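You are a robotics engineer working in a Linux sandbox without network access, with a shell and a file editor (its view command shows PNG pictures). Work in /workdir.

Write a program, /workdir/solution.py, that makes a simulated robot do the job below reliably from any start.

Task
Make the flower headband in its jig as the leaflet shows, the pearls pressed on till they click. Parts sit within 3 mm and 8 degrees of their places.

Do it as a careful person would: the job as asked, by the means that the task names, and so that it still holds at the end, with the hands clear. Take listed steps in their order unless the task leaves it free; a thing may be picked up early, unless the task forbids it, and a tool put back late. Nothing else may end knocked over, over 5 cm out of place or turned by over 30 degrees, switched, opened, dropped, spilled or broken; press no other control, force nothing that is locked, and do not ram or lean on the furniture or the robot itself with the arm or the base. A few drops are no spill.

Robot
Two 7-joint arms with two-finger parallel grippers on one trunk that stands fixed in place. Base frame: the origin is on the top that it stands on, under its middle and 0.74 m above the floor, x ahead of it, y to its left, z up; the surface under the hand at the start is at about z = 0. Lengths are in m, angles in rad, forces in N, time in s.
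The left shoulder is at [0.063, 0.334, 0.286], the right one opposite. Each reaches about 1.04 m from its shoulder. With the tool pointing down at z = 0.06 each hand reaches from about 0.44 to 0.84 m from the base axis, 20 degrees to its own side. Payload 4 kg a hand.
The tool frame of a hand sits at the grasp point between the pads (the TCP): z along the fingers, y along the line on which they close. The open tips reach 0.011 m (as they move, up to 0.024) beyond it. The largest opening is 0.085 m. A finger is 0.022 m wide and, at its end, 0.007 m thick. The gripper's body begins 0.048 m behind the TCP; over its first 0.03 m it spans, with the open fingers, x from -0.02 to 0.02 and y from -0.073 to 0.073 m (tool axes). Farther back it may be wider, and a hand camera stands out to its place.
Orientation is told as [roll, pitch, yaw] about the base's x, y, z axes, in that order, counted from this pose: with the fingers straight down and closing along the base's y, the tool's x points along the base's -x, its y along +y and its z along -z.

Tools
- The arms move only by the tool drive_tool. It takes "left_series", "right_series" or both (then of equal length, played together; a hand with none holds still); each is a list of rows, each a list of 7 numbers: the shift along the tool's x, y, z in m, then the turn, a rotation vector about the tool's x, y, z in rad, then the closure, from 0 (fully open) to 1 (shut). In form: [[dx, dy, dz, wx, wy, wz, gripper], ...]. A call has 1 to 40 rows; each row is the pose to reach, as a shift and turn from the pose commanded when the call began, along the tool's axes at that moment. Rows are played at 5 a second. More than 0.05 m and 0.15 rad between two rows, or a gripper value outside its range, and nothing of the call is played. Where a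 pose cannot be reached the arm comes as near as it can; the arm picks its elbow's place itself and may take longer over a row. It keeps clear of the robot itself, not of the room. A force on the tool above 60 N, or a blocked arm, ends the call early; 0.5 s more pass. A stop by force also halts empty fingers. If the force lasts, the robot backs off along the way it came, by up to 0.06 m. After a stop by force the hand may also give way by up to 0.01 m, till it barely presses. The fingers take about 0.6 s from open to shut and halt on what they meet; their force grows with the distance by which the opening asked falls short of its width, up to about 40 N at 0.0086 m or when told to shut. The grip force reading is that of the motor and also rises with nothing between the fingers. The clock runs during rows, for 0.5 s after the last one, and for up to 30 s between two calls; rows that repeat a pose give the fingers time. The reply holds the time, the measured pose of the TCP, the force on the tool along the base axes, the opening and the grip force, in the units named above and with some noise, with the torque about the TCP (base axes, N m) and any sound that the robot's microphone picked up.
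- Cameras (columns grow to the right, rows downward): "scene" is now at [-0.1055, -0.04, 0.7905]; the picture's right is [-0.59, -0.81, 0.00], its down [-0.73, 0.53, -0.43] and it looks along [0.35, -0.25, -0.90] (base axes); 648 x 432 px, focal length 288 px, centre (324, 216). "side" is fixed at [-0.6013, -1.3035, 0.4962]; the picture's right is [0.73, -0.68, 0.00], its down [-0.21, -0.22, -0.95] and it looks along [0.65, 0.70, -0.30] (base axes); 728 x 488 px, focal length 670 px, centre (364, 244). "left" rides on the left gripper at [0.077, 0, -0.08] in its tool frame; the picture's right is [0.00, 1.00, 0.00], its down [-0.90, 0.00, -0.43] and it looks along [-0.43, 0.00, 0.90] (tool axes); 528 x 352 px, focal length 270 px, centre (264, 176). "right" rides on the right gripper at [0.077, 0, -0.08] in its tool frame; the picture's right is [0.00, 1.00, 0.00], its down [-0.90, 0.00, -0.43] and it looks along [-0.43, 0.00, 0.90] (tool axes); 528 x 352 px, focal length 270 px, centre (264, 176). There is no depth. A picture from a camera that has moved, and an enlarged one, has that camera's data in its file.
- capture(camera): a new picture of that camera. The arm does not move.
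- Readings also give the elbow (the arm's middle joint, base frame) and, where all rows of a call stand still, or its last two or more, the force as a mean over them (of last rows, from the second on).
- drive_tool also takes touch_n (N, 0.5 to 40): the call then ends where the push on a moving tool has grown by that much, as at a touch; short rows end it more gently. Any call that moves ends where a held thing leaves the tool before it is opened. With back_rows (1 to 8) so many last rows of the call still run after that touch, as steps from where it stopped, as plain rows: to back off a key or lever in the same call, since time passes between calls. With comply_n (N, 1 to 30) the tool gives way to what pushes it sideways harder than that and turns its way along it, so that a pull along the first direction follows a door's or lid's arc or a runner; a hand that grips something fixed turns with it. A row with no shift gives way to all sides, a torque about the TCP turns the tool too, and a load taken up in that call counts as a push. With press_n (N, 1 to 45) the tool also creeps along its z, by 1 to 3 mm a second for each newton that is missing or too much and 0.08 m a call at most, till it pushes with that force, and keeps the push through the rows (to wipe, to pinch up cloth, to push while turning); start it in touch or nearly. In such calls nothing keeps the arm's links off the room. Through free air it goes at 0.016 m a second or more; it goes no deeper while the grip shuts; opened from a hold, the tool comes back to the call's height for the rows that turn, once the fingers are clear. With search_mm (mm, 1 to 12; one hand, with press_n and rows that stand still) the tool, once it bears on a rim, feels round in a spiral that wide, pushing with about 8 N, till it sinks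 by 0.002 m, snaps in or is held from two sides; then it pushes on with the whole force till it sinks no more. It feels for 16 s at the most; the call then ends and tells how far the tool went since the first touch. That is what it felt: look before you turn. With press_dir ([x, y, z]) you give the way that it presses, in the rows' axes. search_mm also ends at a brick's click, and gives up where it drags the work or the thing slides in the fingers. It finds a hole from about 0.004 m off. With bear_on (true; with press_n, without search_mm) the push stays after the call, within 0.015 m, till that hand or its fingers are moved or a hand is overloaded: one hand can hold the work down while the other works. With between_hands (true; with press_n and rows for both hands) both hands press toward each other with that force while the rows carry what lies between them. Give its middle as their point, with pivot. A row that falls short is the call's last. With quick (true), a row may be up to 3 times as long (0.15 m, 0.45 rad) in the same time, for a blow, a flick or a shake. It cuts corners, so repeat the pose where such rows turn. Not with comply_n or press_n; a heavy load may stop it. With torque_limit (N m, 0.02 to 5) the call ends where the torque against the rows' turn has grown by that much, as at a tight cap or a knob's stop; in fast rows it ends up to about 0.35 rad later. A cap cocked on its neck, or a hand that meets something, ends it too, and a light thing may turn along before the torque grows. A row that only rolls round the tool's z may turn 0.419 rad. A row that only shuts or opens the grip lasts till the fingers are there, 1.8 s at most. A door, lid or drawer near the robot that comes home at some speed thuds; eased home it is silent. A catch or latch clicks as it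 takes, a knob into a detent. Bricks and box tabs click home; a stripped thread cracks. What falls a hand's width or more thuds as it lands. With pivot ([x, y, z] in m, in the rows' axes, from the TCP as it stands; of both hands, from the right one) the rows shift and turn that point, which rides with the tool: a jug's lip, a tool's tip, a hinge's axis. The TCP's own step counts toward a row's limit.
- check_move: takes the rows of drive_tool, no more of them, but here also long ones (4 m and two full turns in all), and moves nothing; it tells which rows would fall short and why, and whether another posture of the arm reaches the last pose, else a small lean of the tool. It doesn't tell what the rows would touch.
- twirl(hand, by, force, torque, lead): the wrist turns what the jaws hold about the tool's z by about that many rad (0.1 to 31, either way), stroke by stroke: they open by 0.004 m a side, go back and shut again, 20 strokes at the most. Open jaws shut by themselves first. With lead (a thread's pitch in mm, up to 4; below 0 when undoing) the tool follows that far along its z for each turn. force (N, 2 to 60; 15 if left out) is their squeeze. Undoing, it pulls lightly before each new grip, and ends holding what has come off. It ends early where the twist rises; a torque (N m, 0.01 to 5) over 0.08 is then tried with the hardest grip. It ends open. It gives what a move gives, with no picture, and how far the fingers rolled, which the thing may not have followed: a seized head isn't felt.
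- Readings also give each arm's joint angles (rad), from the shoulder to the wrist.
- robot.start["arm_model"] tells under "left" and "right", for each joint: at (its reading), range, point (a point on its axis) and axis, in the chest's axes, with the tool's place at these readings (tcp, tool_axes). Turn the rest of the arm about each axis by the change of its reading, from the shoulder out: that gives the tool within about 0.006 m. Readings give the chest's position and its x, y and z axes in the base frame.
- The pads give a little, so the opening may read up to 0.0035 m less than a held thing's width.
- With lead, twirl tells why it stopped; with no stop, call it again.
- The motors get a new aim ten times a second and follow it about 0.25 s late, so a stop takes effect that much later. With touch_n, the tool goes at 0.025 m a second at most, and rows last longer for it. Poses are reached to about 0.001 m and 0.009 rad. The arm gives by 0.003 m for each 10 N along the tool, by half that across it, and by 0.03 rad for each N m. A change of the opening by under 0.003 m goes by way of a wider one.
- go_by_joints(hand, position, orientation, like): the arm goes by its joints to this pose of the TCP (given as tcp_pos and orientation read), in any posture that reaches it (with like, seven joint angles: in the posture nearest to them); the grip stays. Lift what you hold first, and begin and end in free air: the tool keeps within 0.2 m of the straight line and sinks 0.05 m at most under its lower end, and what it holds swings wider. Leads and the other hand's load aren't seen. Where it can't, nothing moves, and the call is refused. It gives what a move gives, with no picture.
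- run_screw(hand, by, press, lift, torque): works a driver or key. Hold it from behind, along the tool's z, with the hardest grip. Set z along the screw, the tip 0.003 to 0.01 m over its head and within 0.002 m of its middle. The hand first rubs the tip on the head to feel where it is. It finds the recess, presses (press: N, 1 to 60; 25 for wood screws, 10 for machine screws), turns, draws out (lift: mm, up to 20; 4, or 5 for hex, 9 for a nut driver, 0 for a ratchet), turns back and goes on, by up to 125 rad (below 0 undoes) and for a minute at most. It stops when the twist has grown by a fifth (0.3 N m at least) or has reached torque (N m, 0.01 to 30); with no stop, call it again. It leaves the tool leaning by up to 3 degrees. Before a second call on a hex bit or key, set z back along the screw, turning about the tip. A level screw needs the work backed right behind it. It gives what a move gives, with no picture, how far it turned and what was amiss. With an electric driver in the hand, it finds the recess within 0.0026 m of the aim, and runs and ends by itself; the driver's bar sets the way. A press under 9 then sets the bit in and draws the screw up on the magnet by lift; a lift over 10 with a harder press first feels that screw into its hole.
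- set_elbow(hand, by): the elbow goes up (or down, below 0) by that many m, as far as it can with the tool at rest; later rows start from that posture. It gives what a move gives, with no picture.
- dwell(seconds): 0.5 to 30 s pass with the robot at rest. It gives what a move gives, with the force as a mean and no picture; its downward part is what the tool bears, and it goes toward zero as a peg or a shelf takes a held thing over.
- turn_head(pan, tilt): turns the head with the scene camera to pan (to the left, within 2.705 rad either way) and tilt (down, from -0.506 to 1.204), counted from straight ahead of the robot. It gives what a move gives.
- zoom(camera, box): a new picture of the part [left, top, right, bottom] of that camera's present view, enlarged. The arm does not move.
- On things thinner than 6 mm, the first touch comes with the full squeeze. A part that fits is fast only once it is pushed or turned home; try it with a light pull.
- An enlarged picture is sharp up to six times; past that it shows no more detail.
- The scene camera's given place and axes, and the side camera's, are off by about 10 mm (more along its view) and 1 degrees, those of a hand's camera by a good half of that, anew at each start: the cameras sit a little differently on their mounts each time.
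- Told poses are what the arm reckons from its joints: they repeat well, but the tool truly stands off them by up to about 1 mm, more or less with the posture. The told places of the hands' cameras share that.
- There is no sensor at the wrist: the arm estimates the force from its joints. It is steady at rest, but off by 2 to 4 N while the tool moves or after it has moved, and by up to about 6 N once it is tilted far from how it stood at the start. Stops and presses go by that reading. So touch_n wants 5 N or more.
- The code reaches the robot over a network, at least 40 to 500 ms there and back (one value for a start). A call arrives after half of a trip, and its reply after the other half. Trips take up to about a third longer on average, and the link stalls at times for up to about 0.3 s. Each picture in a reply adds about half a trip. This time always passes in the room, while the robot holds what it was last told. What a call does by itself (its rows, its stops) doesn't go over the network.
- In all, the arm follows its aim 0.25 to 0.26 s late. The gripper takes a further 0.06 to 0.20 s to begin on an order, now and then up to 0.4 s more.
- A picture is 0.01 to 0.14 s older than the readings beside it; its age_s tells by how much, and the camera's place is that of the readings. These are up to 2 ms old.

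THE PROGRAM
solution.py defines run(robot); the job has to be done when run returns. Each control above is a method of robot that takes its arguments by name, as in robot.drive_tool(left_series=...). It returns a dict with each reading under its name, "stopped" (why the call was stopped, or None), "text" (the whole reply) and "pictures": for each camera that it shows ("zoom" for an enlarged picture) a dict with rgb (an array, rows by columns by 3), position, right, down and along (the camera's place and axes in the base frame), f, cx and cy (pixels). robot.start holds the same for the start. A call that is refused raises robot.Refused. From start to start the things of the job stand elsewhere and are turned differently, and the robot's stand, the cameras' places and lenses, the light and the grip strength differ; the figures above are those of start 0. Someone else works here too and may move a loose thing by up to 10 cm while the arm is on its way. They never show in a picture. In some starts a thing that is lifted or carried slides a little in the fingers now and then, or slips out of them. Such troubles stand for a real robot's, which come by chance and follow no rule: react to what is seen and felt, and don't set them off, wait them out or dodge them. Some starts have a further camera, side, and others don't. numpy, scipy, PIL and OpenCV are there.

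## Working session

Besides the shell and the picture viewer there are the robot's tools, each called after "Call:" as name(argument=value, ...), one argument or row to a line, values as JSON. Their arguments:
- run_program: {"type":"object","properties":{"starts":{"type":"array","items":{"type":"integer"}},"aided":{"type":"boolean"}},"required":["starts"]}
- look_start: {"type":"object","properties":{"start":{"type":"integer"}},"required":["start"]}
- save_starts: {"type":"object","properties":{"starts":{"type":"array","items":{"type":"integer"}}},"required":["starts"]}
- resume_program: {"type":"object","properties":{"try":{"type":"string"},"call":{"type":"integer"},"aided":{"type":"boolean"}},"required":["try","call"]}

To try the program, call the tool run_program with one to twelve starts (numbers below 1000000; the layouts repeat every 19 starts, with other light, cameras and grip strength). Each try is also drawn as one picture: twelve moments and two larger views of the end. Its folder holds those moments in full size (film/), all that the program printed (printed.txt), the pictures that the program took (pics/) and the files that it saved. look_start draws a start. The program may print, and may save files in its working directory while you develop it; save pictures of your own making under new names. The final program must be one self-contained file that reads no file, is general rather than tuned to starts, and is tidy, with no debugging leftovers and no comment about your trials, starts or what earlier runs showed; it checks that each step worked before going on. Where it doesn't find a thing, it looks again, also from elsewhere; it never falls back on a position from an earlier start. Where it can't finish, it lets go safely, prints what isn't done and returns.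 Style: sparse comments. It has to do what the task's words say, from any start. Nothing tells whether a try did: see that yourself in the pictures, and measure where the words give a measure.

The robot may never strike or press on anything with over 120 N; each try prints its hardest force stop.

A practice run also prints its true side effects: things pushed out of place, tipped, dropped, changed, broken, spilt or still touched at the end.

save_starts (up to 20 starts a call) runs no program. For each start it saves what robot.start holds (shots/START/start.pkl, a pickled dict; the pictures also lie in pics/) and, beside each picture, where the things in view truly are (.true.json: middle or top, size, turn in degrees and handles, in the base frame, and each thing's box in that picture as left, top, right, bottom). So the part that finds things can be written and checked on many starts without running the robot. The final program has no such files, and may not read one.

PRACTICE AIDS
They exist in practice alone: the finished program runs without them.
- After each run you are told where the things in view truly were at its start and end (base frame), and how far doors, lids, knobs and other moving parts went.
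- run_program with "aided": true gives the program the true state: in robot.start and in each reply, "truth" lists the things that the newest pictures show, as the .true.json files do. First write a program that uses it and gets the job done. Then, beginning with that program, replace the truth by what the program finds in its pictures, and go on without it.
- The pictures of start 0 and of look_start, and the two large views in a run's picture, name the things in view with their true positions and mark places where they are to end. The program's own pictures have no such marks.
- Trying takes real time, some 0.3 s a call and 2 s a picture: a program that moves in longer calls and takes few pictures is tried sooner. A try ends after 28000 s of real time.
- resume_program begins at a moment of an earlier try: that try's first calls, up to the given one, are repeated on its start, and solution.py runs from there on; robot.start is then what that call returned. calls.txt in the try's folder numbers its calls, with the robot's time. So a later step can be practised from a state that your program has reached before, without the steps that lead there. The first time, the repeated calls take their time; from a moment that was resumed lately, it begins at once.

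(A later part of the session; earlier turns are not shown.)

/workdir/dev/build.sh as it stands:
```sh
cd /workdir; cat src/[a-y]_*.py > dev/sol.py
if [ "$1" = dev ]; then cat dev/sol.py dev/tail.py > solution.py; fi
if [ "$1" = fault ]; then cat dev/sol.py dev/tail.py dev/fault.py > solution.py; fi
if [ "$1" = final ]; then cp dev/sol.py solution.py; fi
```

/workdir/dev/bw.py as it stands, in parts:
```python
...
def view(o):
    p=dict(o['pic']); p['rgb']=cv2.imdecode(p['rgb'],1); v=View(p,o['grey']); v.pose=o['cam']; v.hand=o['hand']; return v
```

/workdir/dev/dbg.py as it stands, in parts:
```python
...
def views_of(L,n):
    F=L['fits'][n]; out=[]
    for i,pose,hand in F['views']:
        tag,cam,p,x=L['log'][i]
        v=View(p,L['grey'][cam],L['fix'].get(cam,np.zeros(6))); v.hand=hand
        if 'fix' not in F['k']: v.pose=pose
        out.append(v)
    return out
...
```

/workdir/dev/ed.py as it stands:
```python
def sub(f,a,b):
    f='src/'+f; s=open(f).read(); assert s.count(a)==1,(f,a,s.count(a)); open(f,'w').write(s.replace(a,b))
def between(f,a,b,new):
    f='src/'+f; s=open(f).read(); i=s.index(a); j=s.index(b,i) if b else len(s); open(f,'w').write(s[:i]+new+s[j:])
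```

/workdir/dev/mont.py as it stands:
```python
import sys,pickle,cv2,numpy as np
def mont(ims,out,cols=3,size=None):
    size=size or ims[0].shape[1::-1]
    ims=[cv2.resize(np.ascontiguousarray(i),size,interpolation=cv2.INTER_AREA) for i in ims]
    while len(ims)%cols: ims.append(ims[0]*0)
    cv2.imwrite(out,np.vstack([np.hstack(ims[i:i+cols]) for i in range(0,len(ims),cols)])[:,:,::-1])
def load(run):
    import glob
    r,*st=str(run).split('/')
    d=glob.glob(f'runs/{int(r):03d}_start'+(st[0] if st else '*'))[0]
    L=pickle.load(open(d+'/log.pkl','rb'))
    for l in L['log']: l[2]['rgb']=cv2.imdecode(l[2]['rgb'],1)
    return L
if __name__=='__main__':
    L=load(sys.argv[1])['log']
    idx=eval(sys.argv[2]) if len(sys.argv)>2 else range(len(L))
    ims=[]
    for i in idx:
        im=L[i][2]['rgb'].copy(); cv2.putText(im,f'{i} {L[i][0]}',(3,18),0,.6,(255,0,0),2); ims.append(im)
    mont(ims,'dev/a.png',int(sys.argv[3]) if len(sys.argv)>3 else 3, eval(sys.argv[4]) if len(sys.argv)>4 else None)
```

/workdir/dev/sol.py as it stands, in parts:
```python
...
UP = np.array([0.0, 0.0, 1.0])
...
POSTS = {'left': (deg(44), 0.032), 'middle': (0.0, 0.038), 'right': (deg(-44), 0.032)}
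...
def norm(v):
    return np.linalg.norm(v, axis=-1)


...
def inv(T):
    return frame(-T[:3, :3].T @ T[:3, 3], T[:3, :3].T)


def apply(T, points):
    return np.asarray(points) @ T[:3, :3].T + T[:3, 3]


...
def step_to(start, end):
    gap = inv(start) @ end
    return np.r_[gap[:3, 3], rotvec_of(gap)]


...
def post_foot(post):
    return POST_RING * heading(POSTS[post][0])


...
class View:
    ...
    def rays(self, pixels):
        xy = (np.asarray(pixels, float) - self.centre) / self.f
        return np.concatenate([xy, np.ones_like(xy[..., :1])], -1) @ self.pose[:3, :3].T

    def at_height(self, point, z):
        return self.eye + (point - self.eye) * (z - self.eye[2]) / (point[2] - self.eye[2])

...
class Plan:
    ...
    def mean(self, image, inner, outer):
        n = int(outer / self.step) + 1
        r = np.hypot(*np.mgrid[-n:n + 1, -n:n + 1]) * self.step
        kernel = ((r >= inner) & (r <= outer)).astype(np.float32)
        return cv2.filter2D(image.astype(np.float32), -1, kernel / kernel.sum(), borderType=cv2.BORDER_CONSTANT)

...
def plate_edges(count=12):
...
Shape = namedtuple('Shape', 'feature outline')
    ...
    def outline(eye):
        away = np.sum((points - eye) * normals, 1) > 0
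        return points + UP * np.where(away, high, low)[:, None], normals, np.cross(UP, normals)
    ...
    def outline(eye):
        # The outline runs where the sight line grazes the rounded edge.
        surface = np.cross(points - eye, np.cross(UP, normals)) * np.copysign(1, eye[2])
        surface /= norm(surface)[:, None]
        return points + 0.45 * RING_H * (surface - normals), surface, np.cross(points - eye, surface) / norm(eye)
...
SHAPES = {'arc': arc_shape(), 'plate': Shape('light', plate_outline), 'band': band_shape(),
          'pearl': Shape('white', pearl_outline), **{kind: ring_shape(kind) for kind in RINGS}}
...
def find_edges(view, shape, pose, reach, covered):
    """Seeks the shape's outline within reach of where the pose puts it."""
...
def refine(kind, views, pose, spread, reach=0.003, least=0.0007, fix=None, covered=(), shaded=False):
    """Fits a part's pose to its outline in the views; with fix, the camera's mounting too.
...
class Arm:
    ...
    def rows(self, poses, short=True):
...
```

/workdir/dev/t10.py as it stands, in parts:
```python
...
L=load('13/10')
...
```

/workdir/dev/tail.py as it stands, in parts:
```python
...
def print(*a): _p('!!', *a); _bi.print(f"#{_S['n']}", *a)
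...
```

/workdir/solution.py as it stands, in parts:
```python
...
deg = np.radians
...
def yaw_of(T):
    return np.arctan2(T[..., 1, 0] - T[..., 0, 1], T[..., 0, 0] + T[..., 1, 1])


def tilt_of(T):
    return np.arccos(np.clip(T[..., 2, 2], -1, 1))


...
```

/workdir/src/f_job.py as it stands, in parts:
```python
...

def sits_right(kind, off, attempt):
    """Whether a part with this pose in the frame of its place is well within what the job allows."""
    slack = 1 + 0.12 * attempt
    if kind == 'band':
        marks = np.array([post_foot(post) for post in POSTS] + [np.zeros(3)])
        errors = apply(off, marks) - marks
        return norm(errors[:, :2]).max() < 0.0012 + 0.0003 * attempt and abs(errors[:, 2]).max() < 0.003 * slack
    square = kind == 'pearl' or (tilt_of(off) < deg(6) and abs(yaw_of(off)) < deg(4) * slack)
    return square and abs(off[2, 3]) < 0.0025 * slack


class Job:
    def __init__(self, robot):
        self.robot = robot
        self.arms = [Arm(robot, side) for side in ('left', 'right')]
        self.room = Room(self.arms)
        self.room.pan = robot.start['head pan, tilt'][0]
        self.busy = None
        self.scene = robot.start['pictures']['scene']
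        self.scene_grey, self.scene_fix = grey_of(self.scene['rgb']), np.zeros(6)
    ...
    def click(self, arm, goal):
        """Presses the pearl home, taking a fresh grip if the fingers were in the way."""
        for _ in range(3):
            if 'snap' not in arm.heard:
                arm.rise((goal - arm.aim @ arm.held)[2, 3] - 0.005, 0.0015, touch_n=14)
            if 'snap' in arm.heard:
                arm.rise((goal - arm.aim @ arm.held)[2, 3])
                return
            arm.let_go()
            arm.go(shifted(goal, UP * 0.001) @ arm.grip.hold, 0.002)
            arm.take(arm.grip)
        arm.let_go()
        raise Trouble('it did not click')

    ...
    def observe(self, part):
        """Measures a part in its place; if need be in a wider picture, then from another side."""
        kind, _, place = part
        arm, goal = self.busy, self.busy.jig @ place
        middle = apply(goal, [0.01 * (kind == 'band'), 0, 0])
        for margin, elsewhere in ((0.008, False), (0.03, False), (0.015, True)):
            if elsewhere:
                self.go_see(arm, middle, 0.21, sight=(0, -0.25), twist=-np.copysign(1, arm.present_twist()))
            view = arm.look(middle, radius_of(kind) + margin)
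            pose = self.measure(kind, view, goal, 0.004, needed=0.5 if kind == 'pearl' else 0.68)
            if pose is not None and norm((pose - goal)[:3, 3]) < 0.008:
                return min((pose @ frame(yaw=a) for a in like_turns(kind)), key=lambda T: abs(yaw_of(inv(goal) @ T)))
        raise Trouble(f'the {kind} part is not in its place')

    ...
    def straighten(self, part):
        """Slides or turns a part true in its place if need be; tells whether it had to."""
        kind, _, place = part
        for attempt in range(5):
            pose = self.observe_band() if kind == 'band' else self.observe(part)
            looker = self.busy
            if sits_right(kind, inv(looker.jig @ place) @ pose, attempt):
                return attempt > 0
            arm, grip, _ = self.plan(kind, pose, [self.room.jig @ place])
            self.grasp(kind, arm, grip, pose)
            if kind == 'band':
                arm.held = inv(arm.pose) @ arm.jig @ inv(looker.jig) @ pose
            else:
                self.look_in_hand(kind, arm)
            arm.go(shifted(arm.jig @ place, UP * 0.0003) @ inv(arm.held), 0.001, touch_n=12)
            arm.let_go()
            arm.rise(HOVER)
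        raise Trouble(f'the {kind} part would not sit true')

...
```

```bash
cd /workdir && export OMP_NUM_THREADS=1 && cat > dev/z10.py <<'E'
import glob,re,collections,sys
from dbg import *
N = {'green': 'leaf ring', 'blue': 'medium petal ring', 'purple': 'medium petal ring'}
def rim_shape(view, jig):
    edge, out = plate_edges(40)
    base = Shape('light', lambda eye: (edge, -out, np.cross(UP, out)))
    local, found, _, _ = find_edges(view, base, jig, 0.003, ())
    pts = apply(inv(jig), view.at_height(view.eye + view.rays(found), jig[2, 3]).T if 0 else np.array([view.at_height(view.eye + r, jig[2, 3]) for r in view.rays(found)]))
    idx=[np.argmin(norm(edge-p)) for p in local]
    return Shape('light', lambda eye: (pts, -out[idx], np.cross(UP, out[idx])))
E0=[];E1=[]
for f in sorted(glob.glob(sys.argv[1]+'*/log.pkl')):
    r=f[5:8]+'/'+re.search(r'start(\d+)',f)[1]; L=load(r); st=int(r[4:])%19
    if st==6: continue
    true=np.array([.22 if st==5 else .27,round((L['jig'][1,3]-.025)/.05)*.05+.025]); ref={}; J={}; rows=collections.defaultdict(list); corr=None
    for n,F in enumerate(L['fits']):
        i=F['views'][0][0]
        if i is None: continue
        cam=L['log'][i][1]
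        if F['who']=='choose_lookout':
            v=views_of(L,n)[0]; J[cam]=F['pose']; v.pose=J[cam]@inv(F['out'][0])@v.pose
            ref[cam]=rim_shape(v,J[cam])
        if F['kind']=='band' and L['log'][i][0].endswith('observe') and F['spread'] is None:
            v=views_of(L,n)[0]; SHAPES['rim']=ref[cam]
            cov=[(apply(J[cam],post_foot(p)+UP*.02),.03) for p in POSTS]
            fit=refine('rim',[v],J[cam],[.002,.002,.002,0,0,.01],.003,covered=cov); corr=fit.pose; key=(cam,n)
            rows[key].append((fit.share,step_to(J[cam],fit.pose),len(ref[cam].outline(0)[0])))
            t=[t for t in L['log'][i][3]['truth'] if t['name']=='headband'][0]; q=np.array(t['centre'])[:2]-[.022,0]-true
            p=F['out'][0][:3,3]
            rows[key].append((apply(inv(J[cam]),p)[:2]-q,apply(inv(corr),p)[:2]-q))
        if F['spread'] is None and F['kind'] in N and F['out'][1] and L['log'][i][0].endswith('observe') and corr is not None and key[0]==cam and norm(F['views'][0][1][:3,3]-v.eye)<.002:
            p=F['out'][0][:3,3]; c=[np.array(t['centre']) for t in L['log'][i][3]['truth'] if t['name']==N[F['kind']]]
            q=min(c,key=lambda c:norm(c-p))[:2]-true
            rows[key].append((apply(inv(J[cam]),p)[:2]-q,apply(inv(corr),p)[:2]-q))
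    for k,v in rows.items():
        m=np.mean(v[1:],0)*1e3; print(r,k,f'share {v[0][0]:.2f} of {v[0][2]} shift',v[0][1][:3]*1e3,f'{np.degrees(v[0][1][5]):.2f} n',len(v)-1,'bias',m[0],'->',m[1])
        if len(v)>3: E0.append(norm(m[0])); E1.append(norm(m[1]))
print(np.mean(E0),np.max(E0),np.mean(E1),np.max(E1))
E
python3 dev/z10.py runs/025
```

```text
025/20 ('right', 21) share 0.92 of 88 shift [ 0.11 -0.03  0.35] 0.02 n 1 bias [ 0.16 -0.23] -> [ 0.04 -0.2 ]
025/20 ('right', 23) share 0.90 of 88 shift [0.3  0.11 0.18] 0.06 n 1 bias [0.43 0.48] -> [0.13 0.37]
025/20 ('left', 296) share 0.60 of 81 shift [-0.03 -0.07  0.26] -0.01 n 4 bias [-0.51 -0.18] -> [-0.48 -0.1 ]
025/20 ('left', 301) share 0.71 of 81 shift [-0.25 -0.01  0.14] -0.03 n 4 bias [-0.31 -0.02] -> [-0.06  0.03]
025/20 ('left', 305) share 0.74 of 81 shift [ 0.1  -0.23 -0.17] -0.04 n 4 bias [-0.1  -0.34] -> [-0.2  -0.08]
025/20 ('left', 310) share 0.71 of 81 shift [-0.12 -0.04  0.14] -0.12 n 4 bias [-0.36 -0.12] -> [-0.24  0.02]
025/20 ('left', 314) share 0.71 of 81 shift [-0.01 -0.12 -0.11] -0.00 n 7 bias [-0.33 -0.27] -> [-0.32 -0.15]
025/214 ('right', 23) share 0.93 of 91 shift [-0.21  0.1   0.13] 0.05 n 1 bias [-0.38 -0.2 ] -> [-0.17 -0.3 ]
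025/214 ('right', 25) share 0.93 of 91 shift [-0.18 -0.21  0.11] 0.01 n 1 bias [-0.08  0.38] -> [0.11 0.59]
025/214 ('left', 73) share 0.92 of 82 shift [0.38 0.3  0.18] -0.02 n 7 bias [0.17 0.49] -> [-0.21  0.2 ]
025/214 ('left', 88) share 0.90 of 82 shift [0.26 0.42 0.2 ] 0.05 n 4 bias [0.28 0.5 ] -> [0.03 0.04]
025/214 ('left', 93) share 0.84 of 82 shift [0.32 0.45 0.12] -0.06 n 4 bias [0.24 0.58] -> [-0.08  0.17]
025/214 ('left', 97) share 0.92 of 82 shift [ 0.26  0.42 -0.05] -0.06 n 7 bias [0.17 0.62] -> [-0.09  0.25]
025/218 ('right', 21) share 0.91 of 93 shift [-0.08 -0.12 -0.11] 0.04 n 1 bias [-0.1   0.11] -> [-0.02  0.23]
025/218 ('right', 69) share 0.89 of 93 shift [-0.31 -0.29  0.  ] 0.02 n 7 bias [-0.21 -0.14] -> [0.11 0.13]
025/22 ('right', 21) share 0.90 of 70 shift [-0.05  0.01 -0.06] -0.05 n 1 bias [-0.13 -0.53] -> [-0.08 -0.54]
025/22 ('left', 69) share 0.79 of 88 shift [ 0.03 -0.09  0.02] -0.06 n 7 bias [ 0.16 -0.34] -> [ 0.13 -0.19]
025/27 ('left', 23) share 0.92 of 64 shift [ 0.11 -0.5   0.4 ] 0.03 n 1 bias [-0.05 -0.76] -> [-0.16 -0.26]
025/27 ('left', 25) share 0.92 of 64 shift [ 0.09 -0.25  0.47] 0.01 n 1 bias [-0.08 -0.61] -> [-0.17 -0.36]
025/27 ('right', 67) share 0.94 of 106 shift [ 0.04 -0.1   0.29] 0.04 n 7 bias [0.17 0.08] -> [0.14 0.14]
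025/27 ('right', 91) share 0.96 of 106 shift [-0.11 -0.22  0.09] -0.03 n 4 bias [-0.02  0.06] -> [0.09 0.3 ]
025/27 ('right', 96) share 0.89 of 106 shift [-0.1  -0.26 -0.06] -0.02 n 4 bias [ 0.19 -0.25] -> [0.29 0.02]
025/27 ('right', 100) share 0.98 of 106 shift [-0.09 -0.05  0.02] -0.01 n 7 bias [ 0.2  -0.09] -> [ 0.29 -0.02]
025/29 ('right', 21) share 0.89 of 100 shift [-0.07  0.04  0.13] 0.00 n 1 bias [ 0.08 -0.91] -> [ 0.15 -0.95]
025/29 ('right', 69) share 0.94 of 100 shift [ 0.22 -0.12  0.07] 0.01 n 7 bias [ 0.03 -0.97] -> [-0.19 -0.86]
025/34 ('left', 21) share 0.98 of 59 shift [-0.13 -0.09  0.19] -0.05 n 1 bias [0.07 0.42] -> [0.21 0.52]
025/34 ('left', 23) share 0.98 of 59 shift [0.11 0.19 0.06] -0.01 n 1 bias [-0.59  0.5 ] -> [-0.7   0.32]
025/34 ('right', 71) share 0.91 of 89 shift [ 0.05 -0.55 -0.21] 0.09 n 7 bias [ 0.2  -0.49] -> [ 0.15 -0.02]
0.42891637584983033 0.9721343113851381 0.2762750357746444 0.8760960503770879
```

```bash
cd /workdir && export OMP_NUM_THREADS=1 && python3 - <<'E'
import glob,re,numpy as np,collections
D=collections.defaultdict(list)
for f in glob.glob('runs/01[5-9]*/log.txt')+glob.glob('runs/02*/log.txt'):
    for l in open(f):
        m=re.search(r'observe (\w+) p=.*tilt=([\d.]+) d=\[([^\]]*)\] \[([^\]]*)\].*truth d=\[([^\]]*)\] yaw=(\S+) tilt=(\S+)',l)
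        if m:
            d=[float(x) for x in m[3].split()]; t=[float(x) for x in m[5].split()]
            if np.hypot(*t[:2])<4: D[m[1]].append((t[2],float(m[2])-float(m[7])))
for k,v in D.items():
    v=np.array(v); print(k,len(v),np.sort(v[:,0])[[0,1,2,-5,-4,-3,-2,-1]],np.sort(v[:,1])[-4:])
E
```

```text
band 529 [-1.21 -1.19 -1.18  0.35  0.38  0.61  0.87  0.88] [4.6 4.8 5.  5.5]
blue 783 [-1.11 -0.79 -0.76  1.65  1.8   1.85  1.85  1.86] [6.8 6.9 7.9 8.9]
purple 756 [0.   0.   0.   1.2  1.55 1.56 1.6  1.72] [0. 0. 0. 0.]
green 645 [0.   0.   0.   1.65 1.67 1.68 1.72 1.78] [0. 0. 0. 0.]
yellow 497 [0.   0.   0.   1.61 1.63 1.72 1.82 1.88] [0. 0. 0. 0.]
pink 195 [-0.  0.  0.  0. -0. -0.  0.  0.] [0. 0. 0. 0.]
white 169 [ 0.  0. -0.  0.  0. -0. -0. -0.] [0. 0. 0. 0.]
pearl 161 [-2.49  0.    0.    0.    0.    0.    2.6   3.22] [0. 0. 0. 0.]
```

```bash
cd /workdir && export OMP_NUM_THREADS=1 && grep -nE "observe (blue|purple|green|yellow|pink|white) p=.*tilt=([4-9]|[1-9][0-9])\.[0-9] d" runs/01[5-9]*/log.txt runs/02*/log.txt | sed -E 's/ +/ /g' | cut -c1-220 | head -30; grep -h -B3 "!! straightened \(blue\|yellow\|purple\|green\|pink\|white\)" runs/02*/log.txt | grep -c straightened;  for f in runs/019*/log.txt runs/02*/log.txt; do awk -v f=$f '/observe (blue|yellow|purple|green|pink|white)/{a=b;b=$0} /!! straightened (blue|yellow|purple|green|pink|white)/{print f, a}' $f; done | sed -E 's/ +/ /g' | cut -c1-220
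```

```text
runs/015_start21/log.txt:800: fit316 observe blue p=[ 326.01 -528.2 28.75] yaw=54.9 tilt=4.8 d=[-0.1 -0.54 -0.25] [ 1.2 -4.69 0.84] shares=[np.float64(0.77), np.float64(0.77)] | truth d=[ 0.01 0.8 -0.25] yaw=-90.0 tilt=0
runs/015_start21/log.txt:806: fit319 observe blue p=[ 326.01 -528.13 28.82] yaw=54.9 tilt=4.6 d=[-0.04 -0.49 -0.18] [ 1.03 -4.48 0.81] shares=[np.float64(0.77), np.float64(0.77)] | truth d=[ 0.01 0.87 -0.18] yaw=-90.0 ti
runs/015_start21/log.txt:1017: fit408 observe blue p=[ 325.68 -527.46 29.63] yaw=54.5 tilt=8.9 d=[0.3 0.17 0.63] [ 7.17 -5.32 0.39] shares=[np.float64(0.72), np.float64(0.7)] | truth d=[-0.32 0.54 0.63] yaw=-90.0 tilt=0
runs/015_start21/log.txt:1023: fit411 observe blue p=[ 325.68 -527.52 29.74] yaw=54.4 tilt=7.9 d=[0.26 0.13 0.74] [ 6.1 -4.97 0.29] shares=[np.float64(0.74), np.float64(0.72)] | truth d=[-0.32 0.48 0.74] yaw=-90.0 tilt=0
runs/015_start21/log.txt:1069: fit426 observe blue p=[ 325.6 -527.41 29.6 ] yaw=54.3 tilt=5.7 d=[0.29 0.26 0.6 ] [ 3.47 -4.55 0.23] shares=[np.float64(0.73), np.float64(0.75)] | truth d=[0.6 0.59 0.6 ] yaw=-90.0 tilt=0
runs/015_start21/log.txt:1075: fit429 observe blue p=[ 325.53 -527.38 29.58] yaw=54.4 tilt=6.5 d=[0.28 0.34 0.58] [ 4.53 -4.72 0.3 ] shares=[np.float64(0.73), np.float64(0.75)] | truth d=[0.53 0.62 0.58] yaw=-90.0 tilt=0
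runs/015_start23/log.txt:998: fit320 observe blue p=[324.08 -27.75 28.44] yaw=-18.6 tilt=4.6 d=[-1.37 -0.34 -0.56] [ 4.48 0.99 -0.67] shares=[np.float64(1.0), np.float64(1.0)] | truth d=[ 0.08 0.25 -0.56] yaw=-91.0 tilt=
runs/015_start23/log.txt:1266: fit429 observe blue p=[325.77 -27.74 27.89] yaw=-18.0 tilt=4.5 d=[ 0.24 0.19 -1.11] [ 0.94 4.43 -0.15] shares=[np.float64(1.0), np.float64(1.0)] | truth d=[-0.23 0.26 -1.11] yaw=-90.0 tilt=
runs/015_start23/log.txt:1382: fit479 observe blue p=[325.83 -27.7 28.21] yaw=-18.0 tilt=5.2 d=[ 0.28 0.25 -0.79] [ 4.93 1.65 -0.13] shares=[np.float64(1.0), np.float64(1.0)] | truth d=[-0.17 0.3 -0.79] yaw=-90.0 tilt=0
runs/015_start23/log.txt:1388: fit482 observe blue p=[325.85 -27.68 28.24] yaw=-18.0 tilt=4.9 d=[ 0.3 0.27 -0.76] [ 4.74 1.4 -0.16] shares=[np.float64(1.0), np.float64(1.0)] | truth d=[-0.15 0.32 -0.76] yaw=-90.0 tilt=0
runs/015_start28/log.txt:198: fit31 observe blue p=[ 324.39 -129.24 30.13] yaw=-18.2 tilt=5.2 d=[-0.28 -0.13 1.13] [-1.77 -4.87 -0.33] shares=[np.float64(1.0), np.float64(1.0)] | truth d=[-0.61 -1.24 1.13] yaw=-90.0 tilt
runs/016_start24/log.txt:1172: fit583 observe blue p=[273.03 22. 30.85] yaw=-18.8 tilt=4.7 d=[-0.52 -0.8 1.85] [-0.56 4.64 -0.48] shares=[1.0, 1.0] | truth d=[-0.97 1. 1.85] yaw=-91.0 tilt=0
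runs/016_start33/log.txt:742: fit328 observe blue p=[ 326.08 -329.04 30.08] yaw=52.8 tilt=5.9 d=[ 0.18 -0.51 1.08] [-5.86 -0.83 -1.1 ] shares=[1.0, 1.0] | truth d=[ 0.08 -0.04 1.08] yaw=-91.0 tilt=0
runs/017_start21/log.txt:642: fit294 observe blue p=[ 325.89 -527.47 29.83] yaw=-17.6 tilt=6.8 d=[0.24 0.3 0.83] [-1.74 -6.58 0.31] shares=[0.98, 1.0] | truth d=[-0.11 0.53 0.83] yaw=-90.0 tilt=0
runs/017_start21/log.txt:648: fit297 observe blue p=[ 325.92 -527.51 29.56] yaw=-17.6 tilt=4.9 d=[0.28 0.28 0.56] [-0.19 -4.9 0.33] shares=[0.98, 1.0] | truth d=[-0.08 0.49 0.56] yaw=-90.0 tilt=0
runs/017_start21/log.txt:712: fit314 observe blue p=[ 325.93 -527.3 29.68] yaw=-17.6 tilt=5.9 d=[0.23 0.49 0.68] [-0.78 -5.84 0.31] shares=[1.0, 1.0] | truth d=[-0.07 0.7 0.68] yaw=-90.0 tilt=0
runs/017_start21/log.txt:1851: fit937 observe blue p=[ 326.05 -527.78 28.82] yaw=-17.8 tilt=4.7 d=[ 0.49 0.06 -0.18] [ 4.55 -1.12 0.06] shares=[1.0, 1.0] | truth d=[ 0.05 0.22 -0.18] yaw=-90.0 tilt=0
runs/017_start21/log.txt:1938: fit954 observe blue p=[ 326.25 -527.99 29.37] yaw=-18.0 tilt=5.2 d=[ 0.74 -0.08 0.37] [-0.4 -5.22 -0.13] shares=[1.0, 1.0] | truth d=[0.25 1.01 0.37] yaw=-90.0 tilt=0
runs/017_start21/log.txt:1944: fit957 observe blue p=[ 326.26 -527.99 29.4 ] yaw=-18.0 tilt=5.6 d=[ 0.75 -0.08 0.4 ] [-0.5 -5.56 -0.14] shares=[1.0, 1.0] | truth d=[0.26 1.01 0.4 ] yaw=-90.0 tilt=0
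runs/017_start24/log.txt:2737: fit2154 observe blue p=[273.62 22.77 30.26] yaw=-17.8 tilt=5.0 d=[0.03 0.05 1.26] [4.32 2.58 0.5 ] shares=[1.0, 1.0] | truth d=[-1.38 0.77 1.26] yaw=-90.0 tilt=0
runs/017_start24/log.txt:2743: fit2157 observe blue p=[273.49 22.81 28.87] yaw=-17.6 tilt=6.9 d=[-0.11 0.04 -0.13] [4.08 5.58 0.61] shares=[1.0, 1.0] | truth d=[-1.51 0.81 -0.13] yaw=-90.0 tilt=0
runs/025_start20/log.txt:796: fit306 observe blue p=[ 327.06 -126.88 30.23] yaw=-16.9 tilt=4.8 d=[0.85 1.19 1.23] [-0.57 -4.74 0.88] shares=[1.0, 1.0] | truth d=[0.06 0.12 1.23] yaw=-89.0 tilt=0
runs/025_start214/log.txt:552: fit74 observe blue p=[276.1 20.95 28.95] yaw=-18.4 tilt=5.4 d=[-0.25 -0.22 -0.05] [ 5. 2.12 -0.3 ] shares=[0.98, 0.98] | truth d=[ 1.1 -0.05 -0.05] yaw=-90.0 tilt=0
runs/025_start214/log.txt:559: fit77 observe blue p=[276.11 20.94 28.93] yaw=-18.5 tilt=5.4 d=[-0.24 -0.23 -0.07] [ 5. 1.91 -0.41] shares=[0.98, 0.98] | truth d=[ 1.11 -0.06 -0.07] yaw=-90.0 tilt=0
runs/025_start214/log.txt:625: fit94 observe blue p=[276.28 20.93 29.13] yaw=-17.8 tilt=5.9 d=[-0.08 -0.19 0.13] [5.26 2.58 0.28] shares=[0.98, 1.0] | truth d=[ 1.28 -0.07 0.13] yaw=-90.0 tilt=0
runs/025_start214/log.txt:636: fit98 observe blue p=[276.27 20.95 29.07] yaw=-17.9 tilt=5.7 d=[-0.08 -0.17 0.07] [5.23 2.36 0.25] shares=[1.0, 1.0] | truth d=[ 1.27 -0.05 0.07] yaw=-90.0 tilt=0
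runs/025_start214/log.txt:643: fit101 observe blue p=[276.27 20.94 29.04] yaw=-17.9 tilt=5.9 d=[-0.09 -0.18 0.04] [5.44 2.31 0.25] shares=[1.0, 1.0] | truth d=[ 1.27 -0.06 0.04] yaw=-90.0 tilt=0
9
runs/020_start20/log.txt 
runs/020_start21/log.txt 
runs/020_start24/log.txt 
runs/020_start24/log.txt 
runs/020_start27/log.txt 
runs/020_start30/log.txt 
runs/021_start26/log.txt 
runs/021_start26/log.txt 
runs/021_start26/log.txt 
```

```bash
cd /workdir && export OMP_NUM_THREADS=1 && cat > /tmp/e.py <<'E'
import sys; sys.path.insert(0,'dev')
from ed import *
between('f_job.py','def sits_right','class Job','''def sits_right(kind, off, play, slack):
    """Whether a part with this pose in the frame of its place is well within what the job allows."""
    if kind == 'band':
        marks = np.array([post_foot(post) for post in POSTS] + [np.zeros(3)])
        errors = apply(off, marks) - marks
        return norm(errors[:, :2]).max() < play * slack and abs(errors[:, 2]).max() < 0.003 * slack
    if kind == 'pearl':
        # Its size tells its height only roughly; the click has told that it is home.
        return abs(off[2, 3]) < 0.004 * slack
    return max(tilt_of(off) / deg(6.5), abs(yaw_of(off)) / deg(4), abs(off[2, 3]) / 0.0025) < slack


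''')
sub('f_job.py',"@ pose, attempt):","@ pose, play, 1 + 0.12 * attempt):")
sub('f_job.py',"""        kind, _, place = part
        for attempt in range(5):""","""        kind, _, place = part
        play = 0.0017 if self.todo else 0.0012
        for attempt in range(5):""")
sub('f_job.py',"""            for _ in range(3):
                if not any(self.straighten(part) for part in self.made):
""","""            # Setting a flower right may shove the band, so the band has the last word.
            for parts in [self.made] * 3 + [self.made[:1]]:
                if not any(self.straighten(part) for part in parts):
""")
E
python3 /tmp/e.py && sed -i 's/so the band has the last word\./so the band is looked at last./' src/f_job.py && sh dev/build.sh final && awk 'length>120' solution.py; python3 -m pyflakes solution.py 2>/dev/null; diff <(cat src_v6/[a-y]_*.py) solution.py
```

```text
753c753
<         self.jig = self.grip = self.held = None
---
>         self.jig = self.lookout = self.lookout_fix = self.grip = self.held = None
861c861,862
<         view = View(picture, self.grey, self.fix)
---
>         at_lookout = self.lookout is not None and norm(step_to(self.lookout, self.pose)) < 0.025
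>         view = View(picture, self.grey, self.lookout_fix if at_lookout else self.fix)
1090c1091
< SPARE_SPOT = np.array([-0.008, 0, 0])
---
> SPARE_SPOT, BAND_MIDDLE = np.array([-0.008, 0, 0]), np.array([0.02, 0, 0])
1105c1106
< def sits_right(kind, off, slack):
---
> def sits_right(kind, off, play, slack):
1110,1112c1111,1115
<         return norm(errors[:, :2]).max() < 0.0017 * slack and abs(errors[:, 2]).max() < 0.003 * slack
<     square = kind == 'pearl' or (tilt_of(off) < deg(6) and abs(yaw_of(off)) < deg(4) * slack)
<     return square and abs(off[2, 3]) < 0.0025 * slack
---
>         return norm(errors[:, :2]).max() < play * slack and abs(errors[:, 2]).max() < 0.003 * slack
>     if kind == 'pearl':
>         # Its size tells its height only roughly; the click has told that it is home.
>         return abs(off[2, 3]) < 0.004 * slack
>     return max(tilt_of(off) / deg(6.5), abs(yaw_of(off)) / deg(4), abs(off[2, 3]) / 0.0025) < slack
1246a1250,1258
>             self.choose_lookout(arm)
> 
>     def choose_lookout(self, arm):
>         """The camera's error varies with the posture: takes it exactly in the one from which the work is checked."""
>         if self.go_see(arm, apply(arm.jig, BAND_MIDDLE), 0.21, sight=(0, -0.25), twist=0):
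>             view = arm.look(arm.jig[:3, 3], 0.085)
>             fit = refine('arc', [view], arm.jig, [0.003] * 3 + [0, 0, 0], 0.005)
>             if fit.share > 0.5:
>                 arm.lookout, arm.lookout_fix = arm.aim, step_to(view.told, arm.jig @ inv(fit.pose) @ view.pose)
1689c1701,1703
<         self.go_see(arm, apply(arm.jig, [0.02, 0, 0]), 0.21, sight=(0, -0.25))
---
>         arm.opening = FULL_OPENING
>         if arm.lookout is None or not self.travel(arm, arm.lookout):
>             self.go_see(arm, apply(arm.jig, BAND_MIDDLE), 0.21, sight=(0, -0.25))
1704a1719
>         play = 0.0017 if self.todo else 0.0012
1708c1723
<             if sits_right(kind, inv(looker.jig @ place) @ pose, 1 + 0.12 * attempt):
---
>             if sits_right(kind, inv(looker.jig @ place) @ pose, play, 1 + 0.12 * attempt):
1723,1724c1738,1740
<             for _ in range(3):
<                 if not any(self.straighten(part) for part in self.made):
---
>             # Setting a flower right may shove the band, so the band is looked at last.
>             for parts in [self.made] * 3 + [self.made[:1]]:
>                 if not any(self.straighten(part) for part in parts):
```

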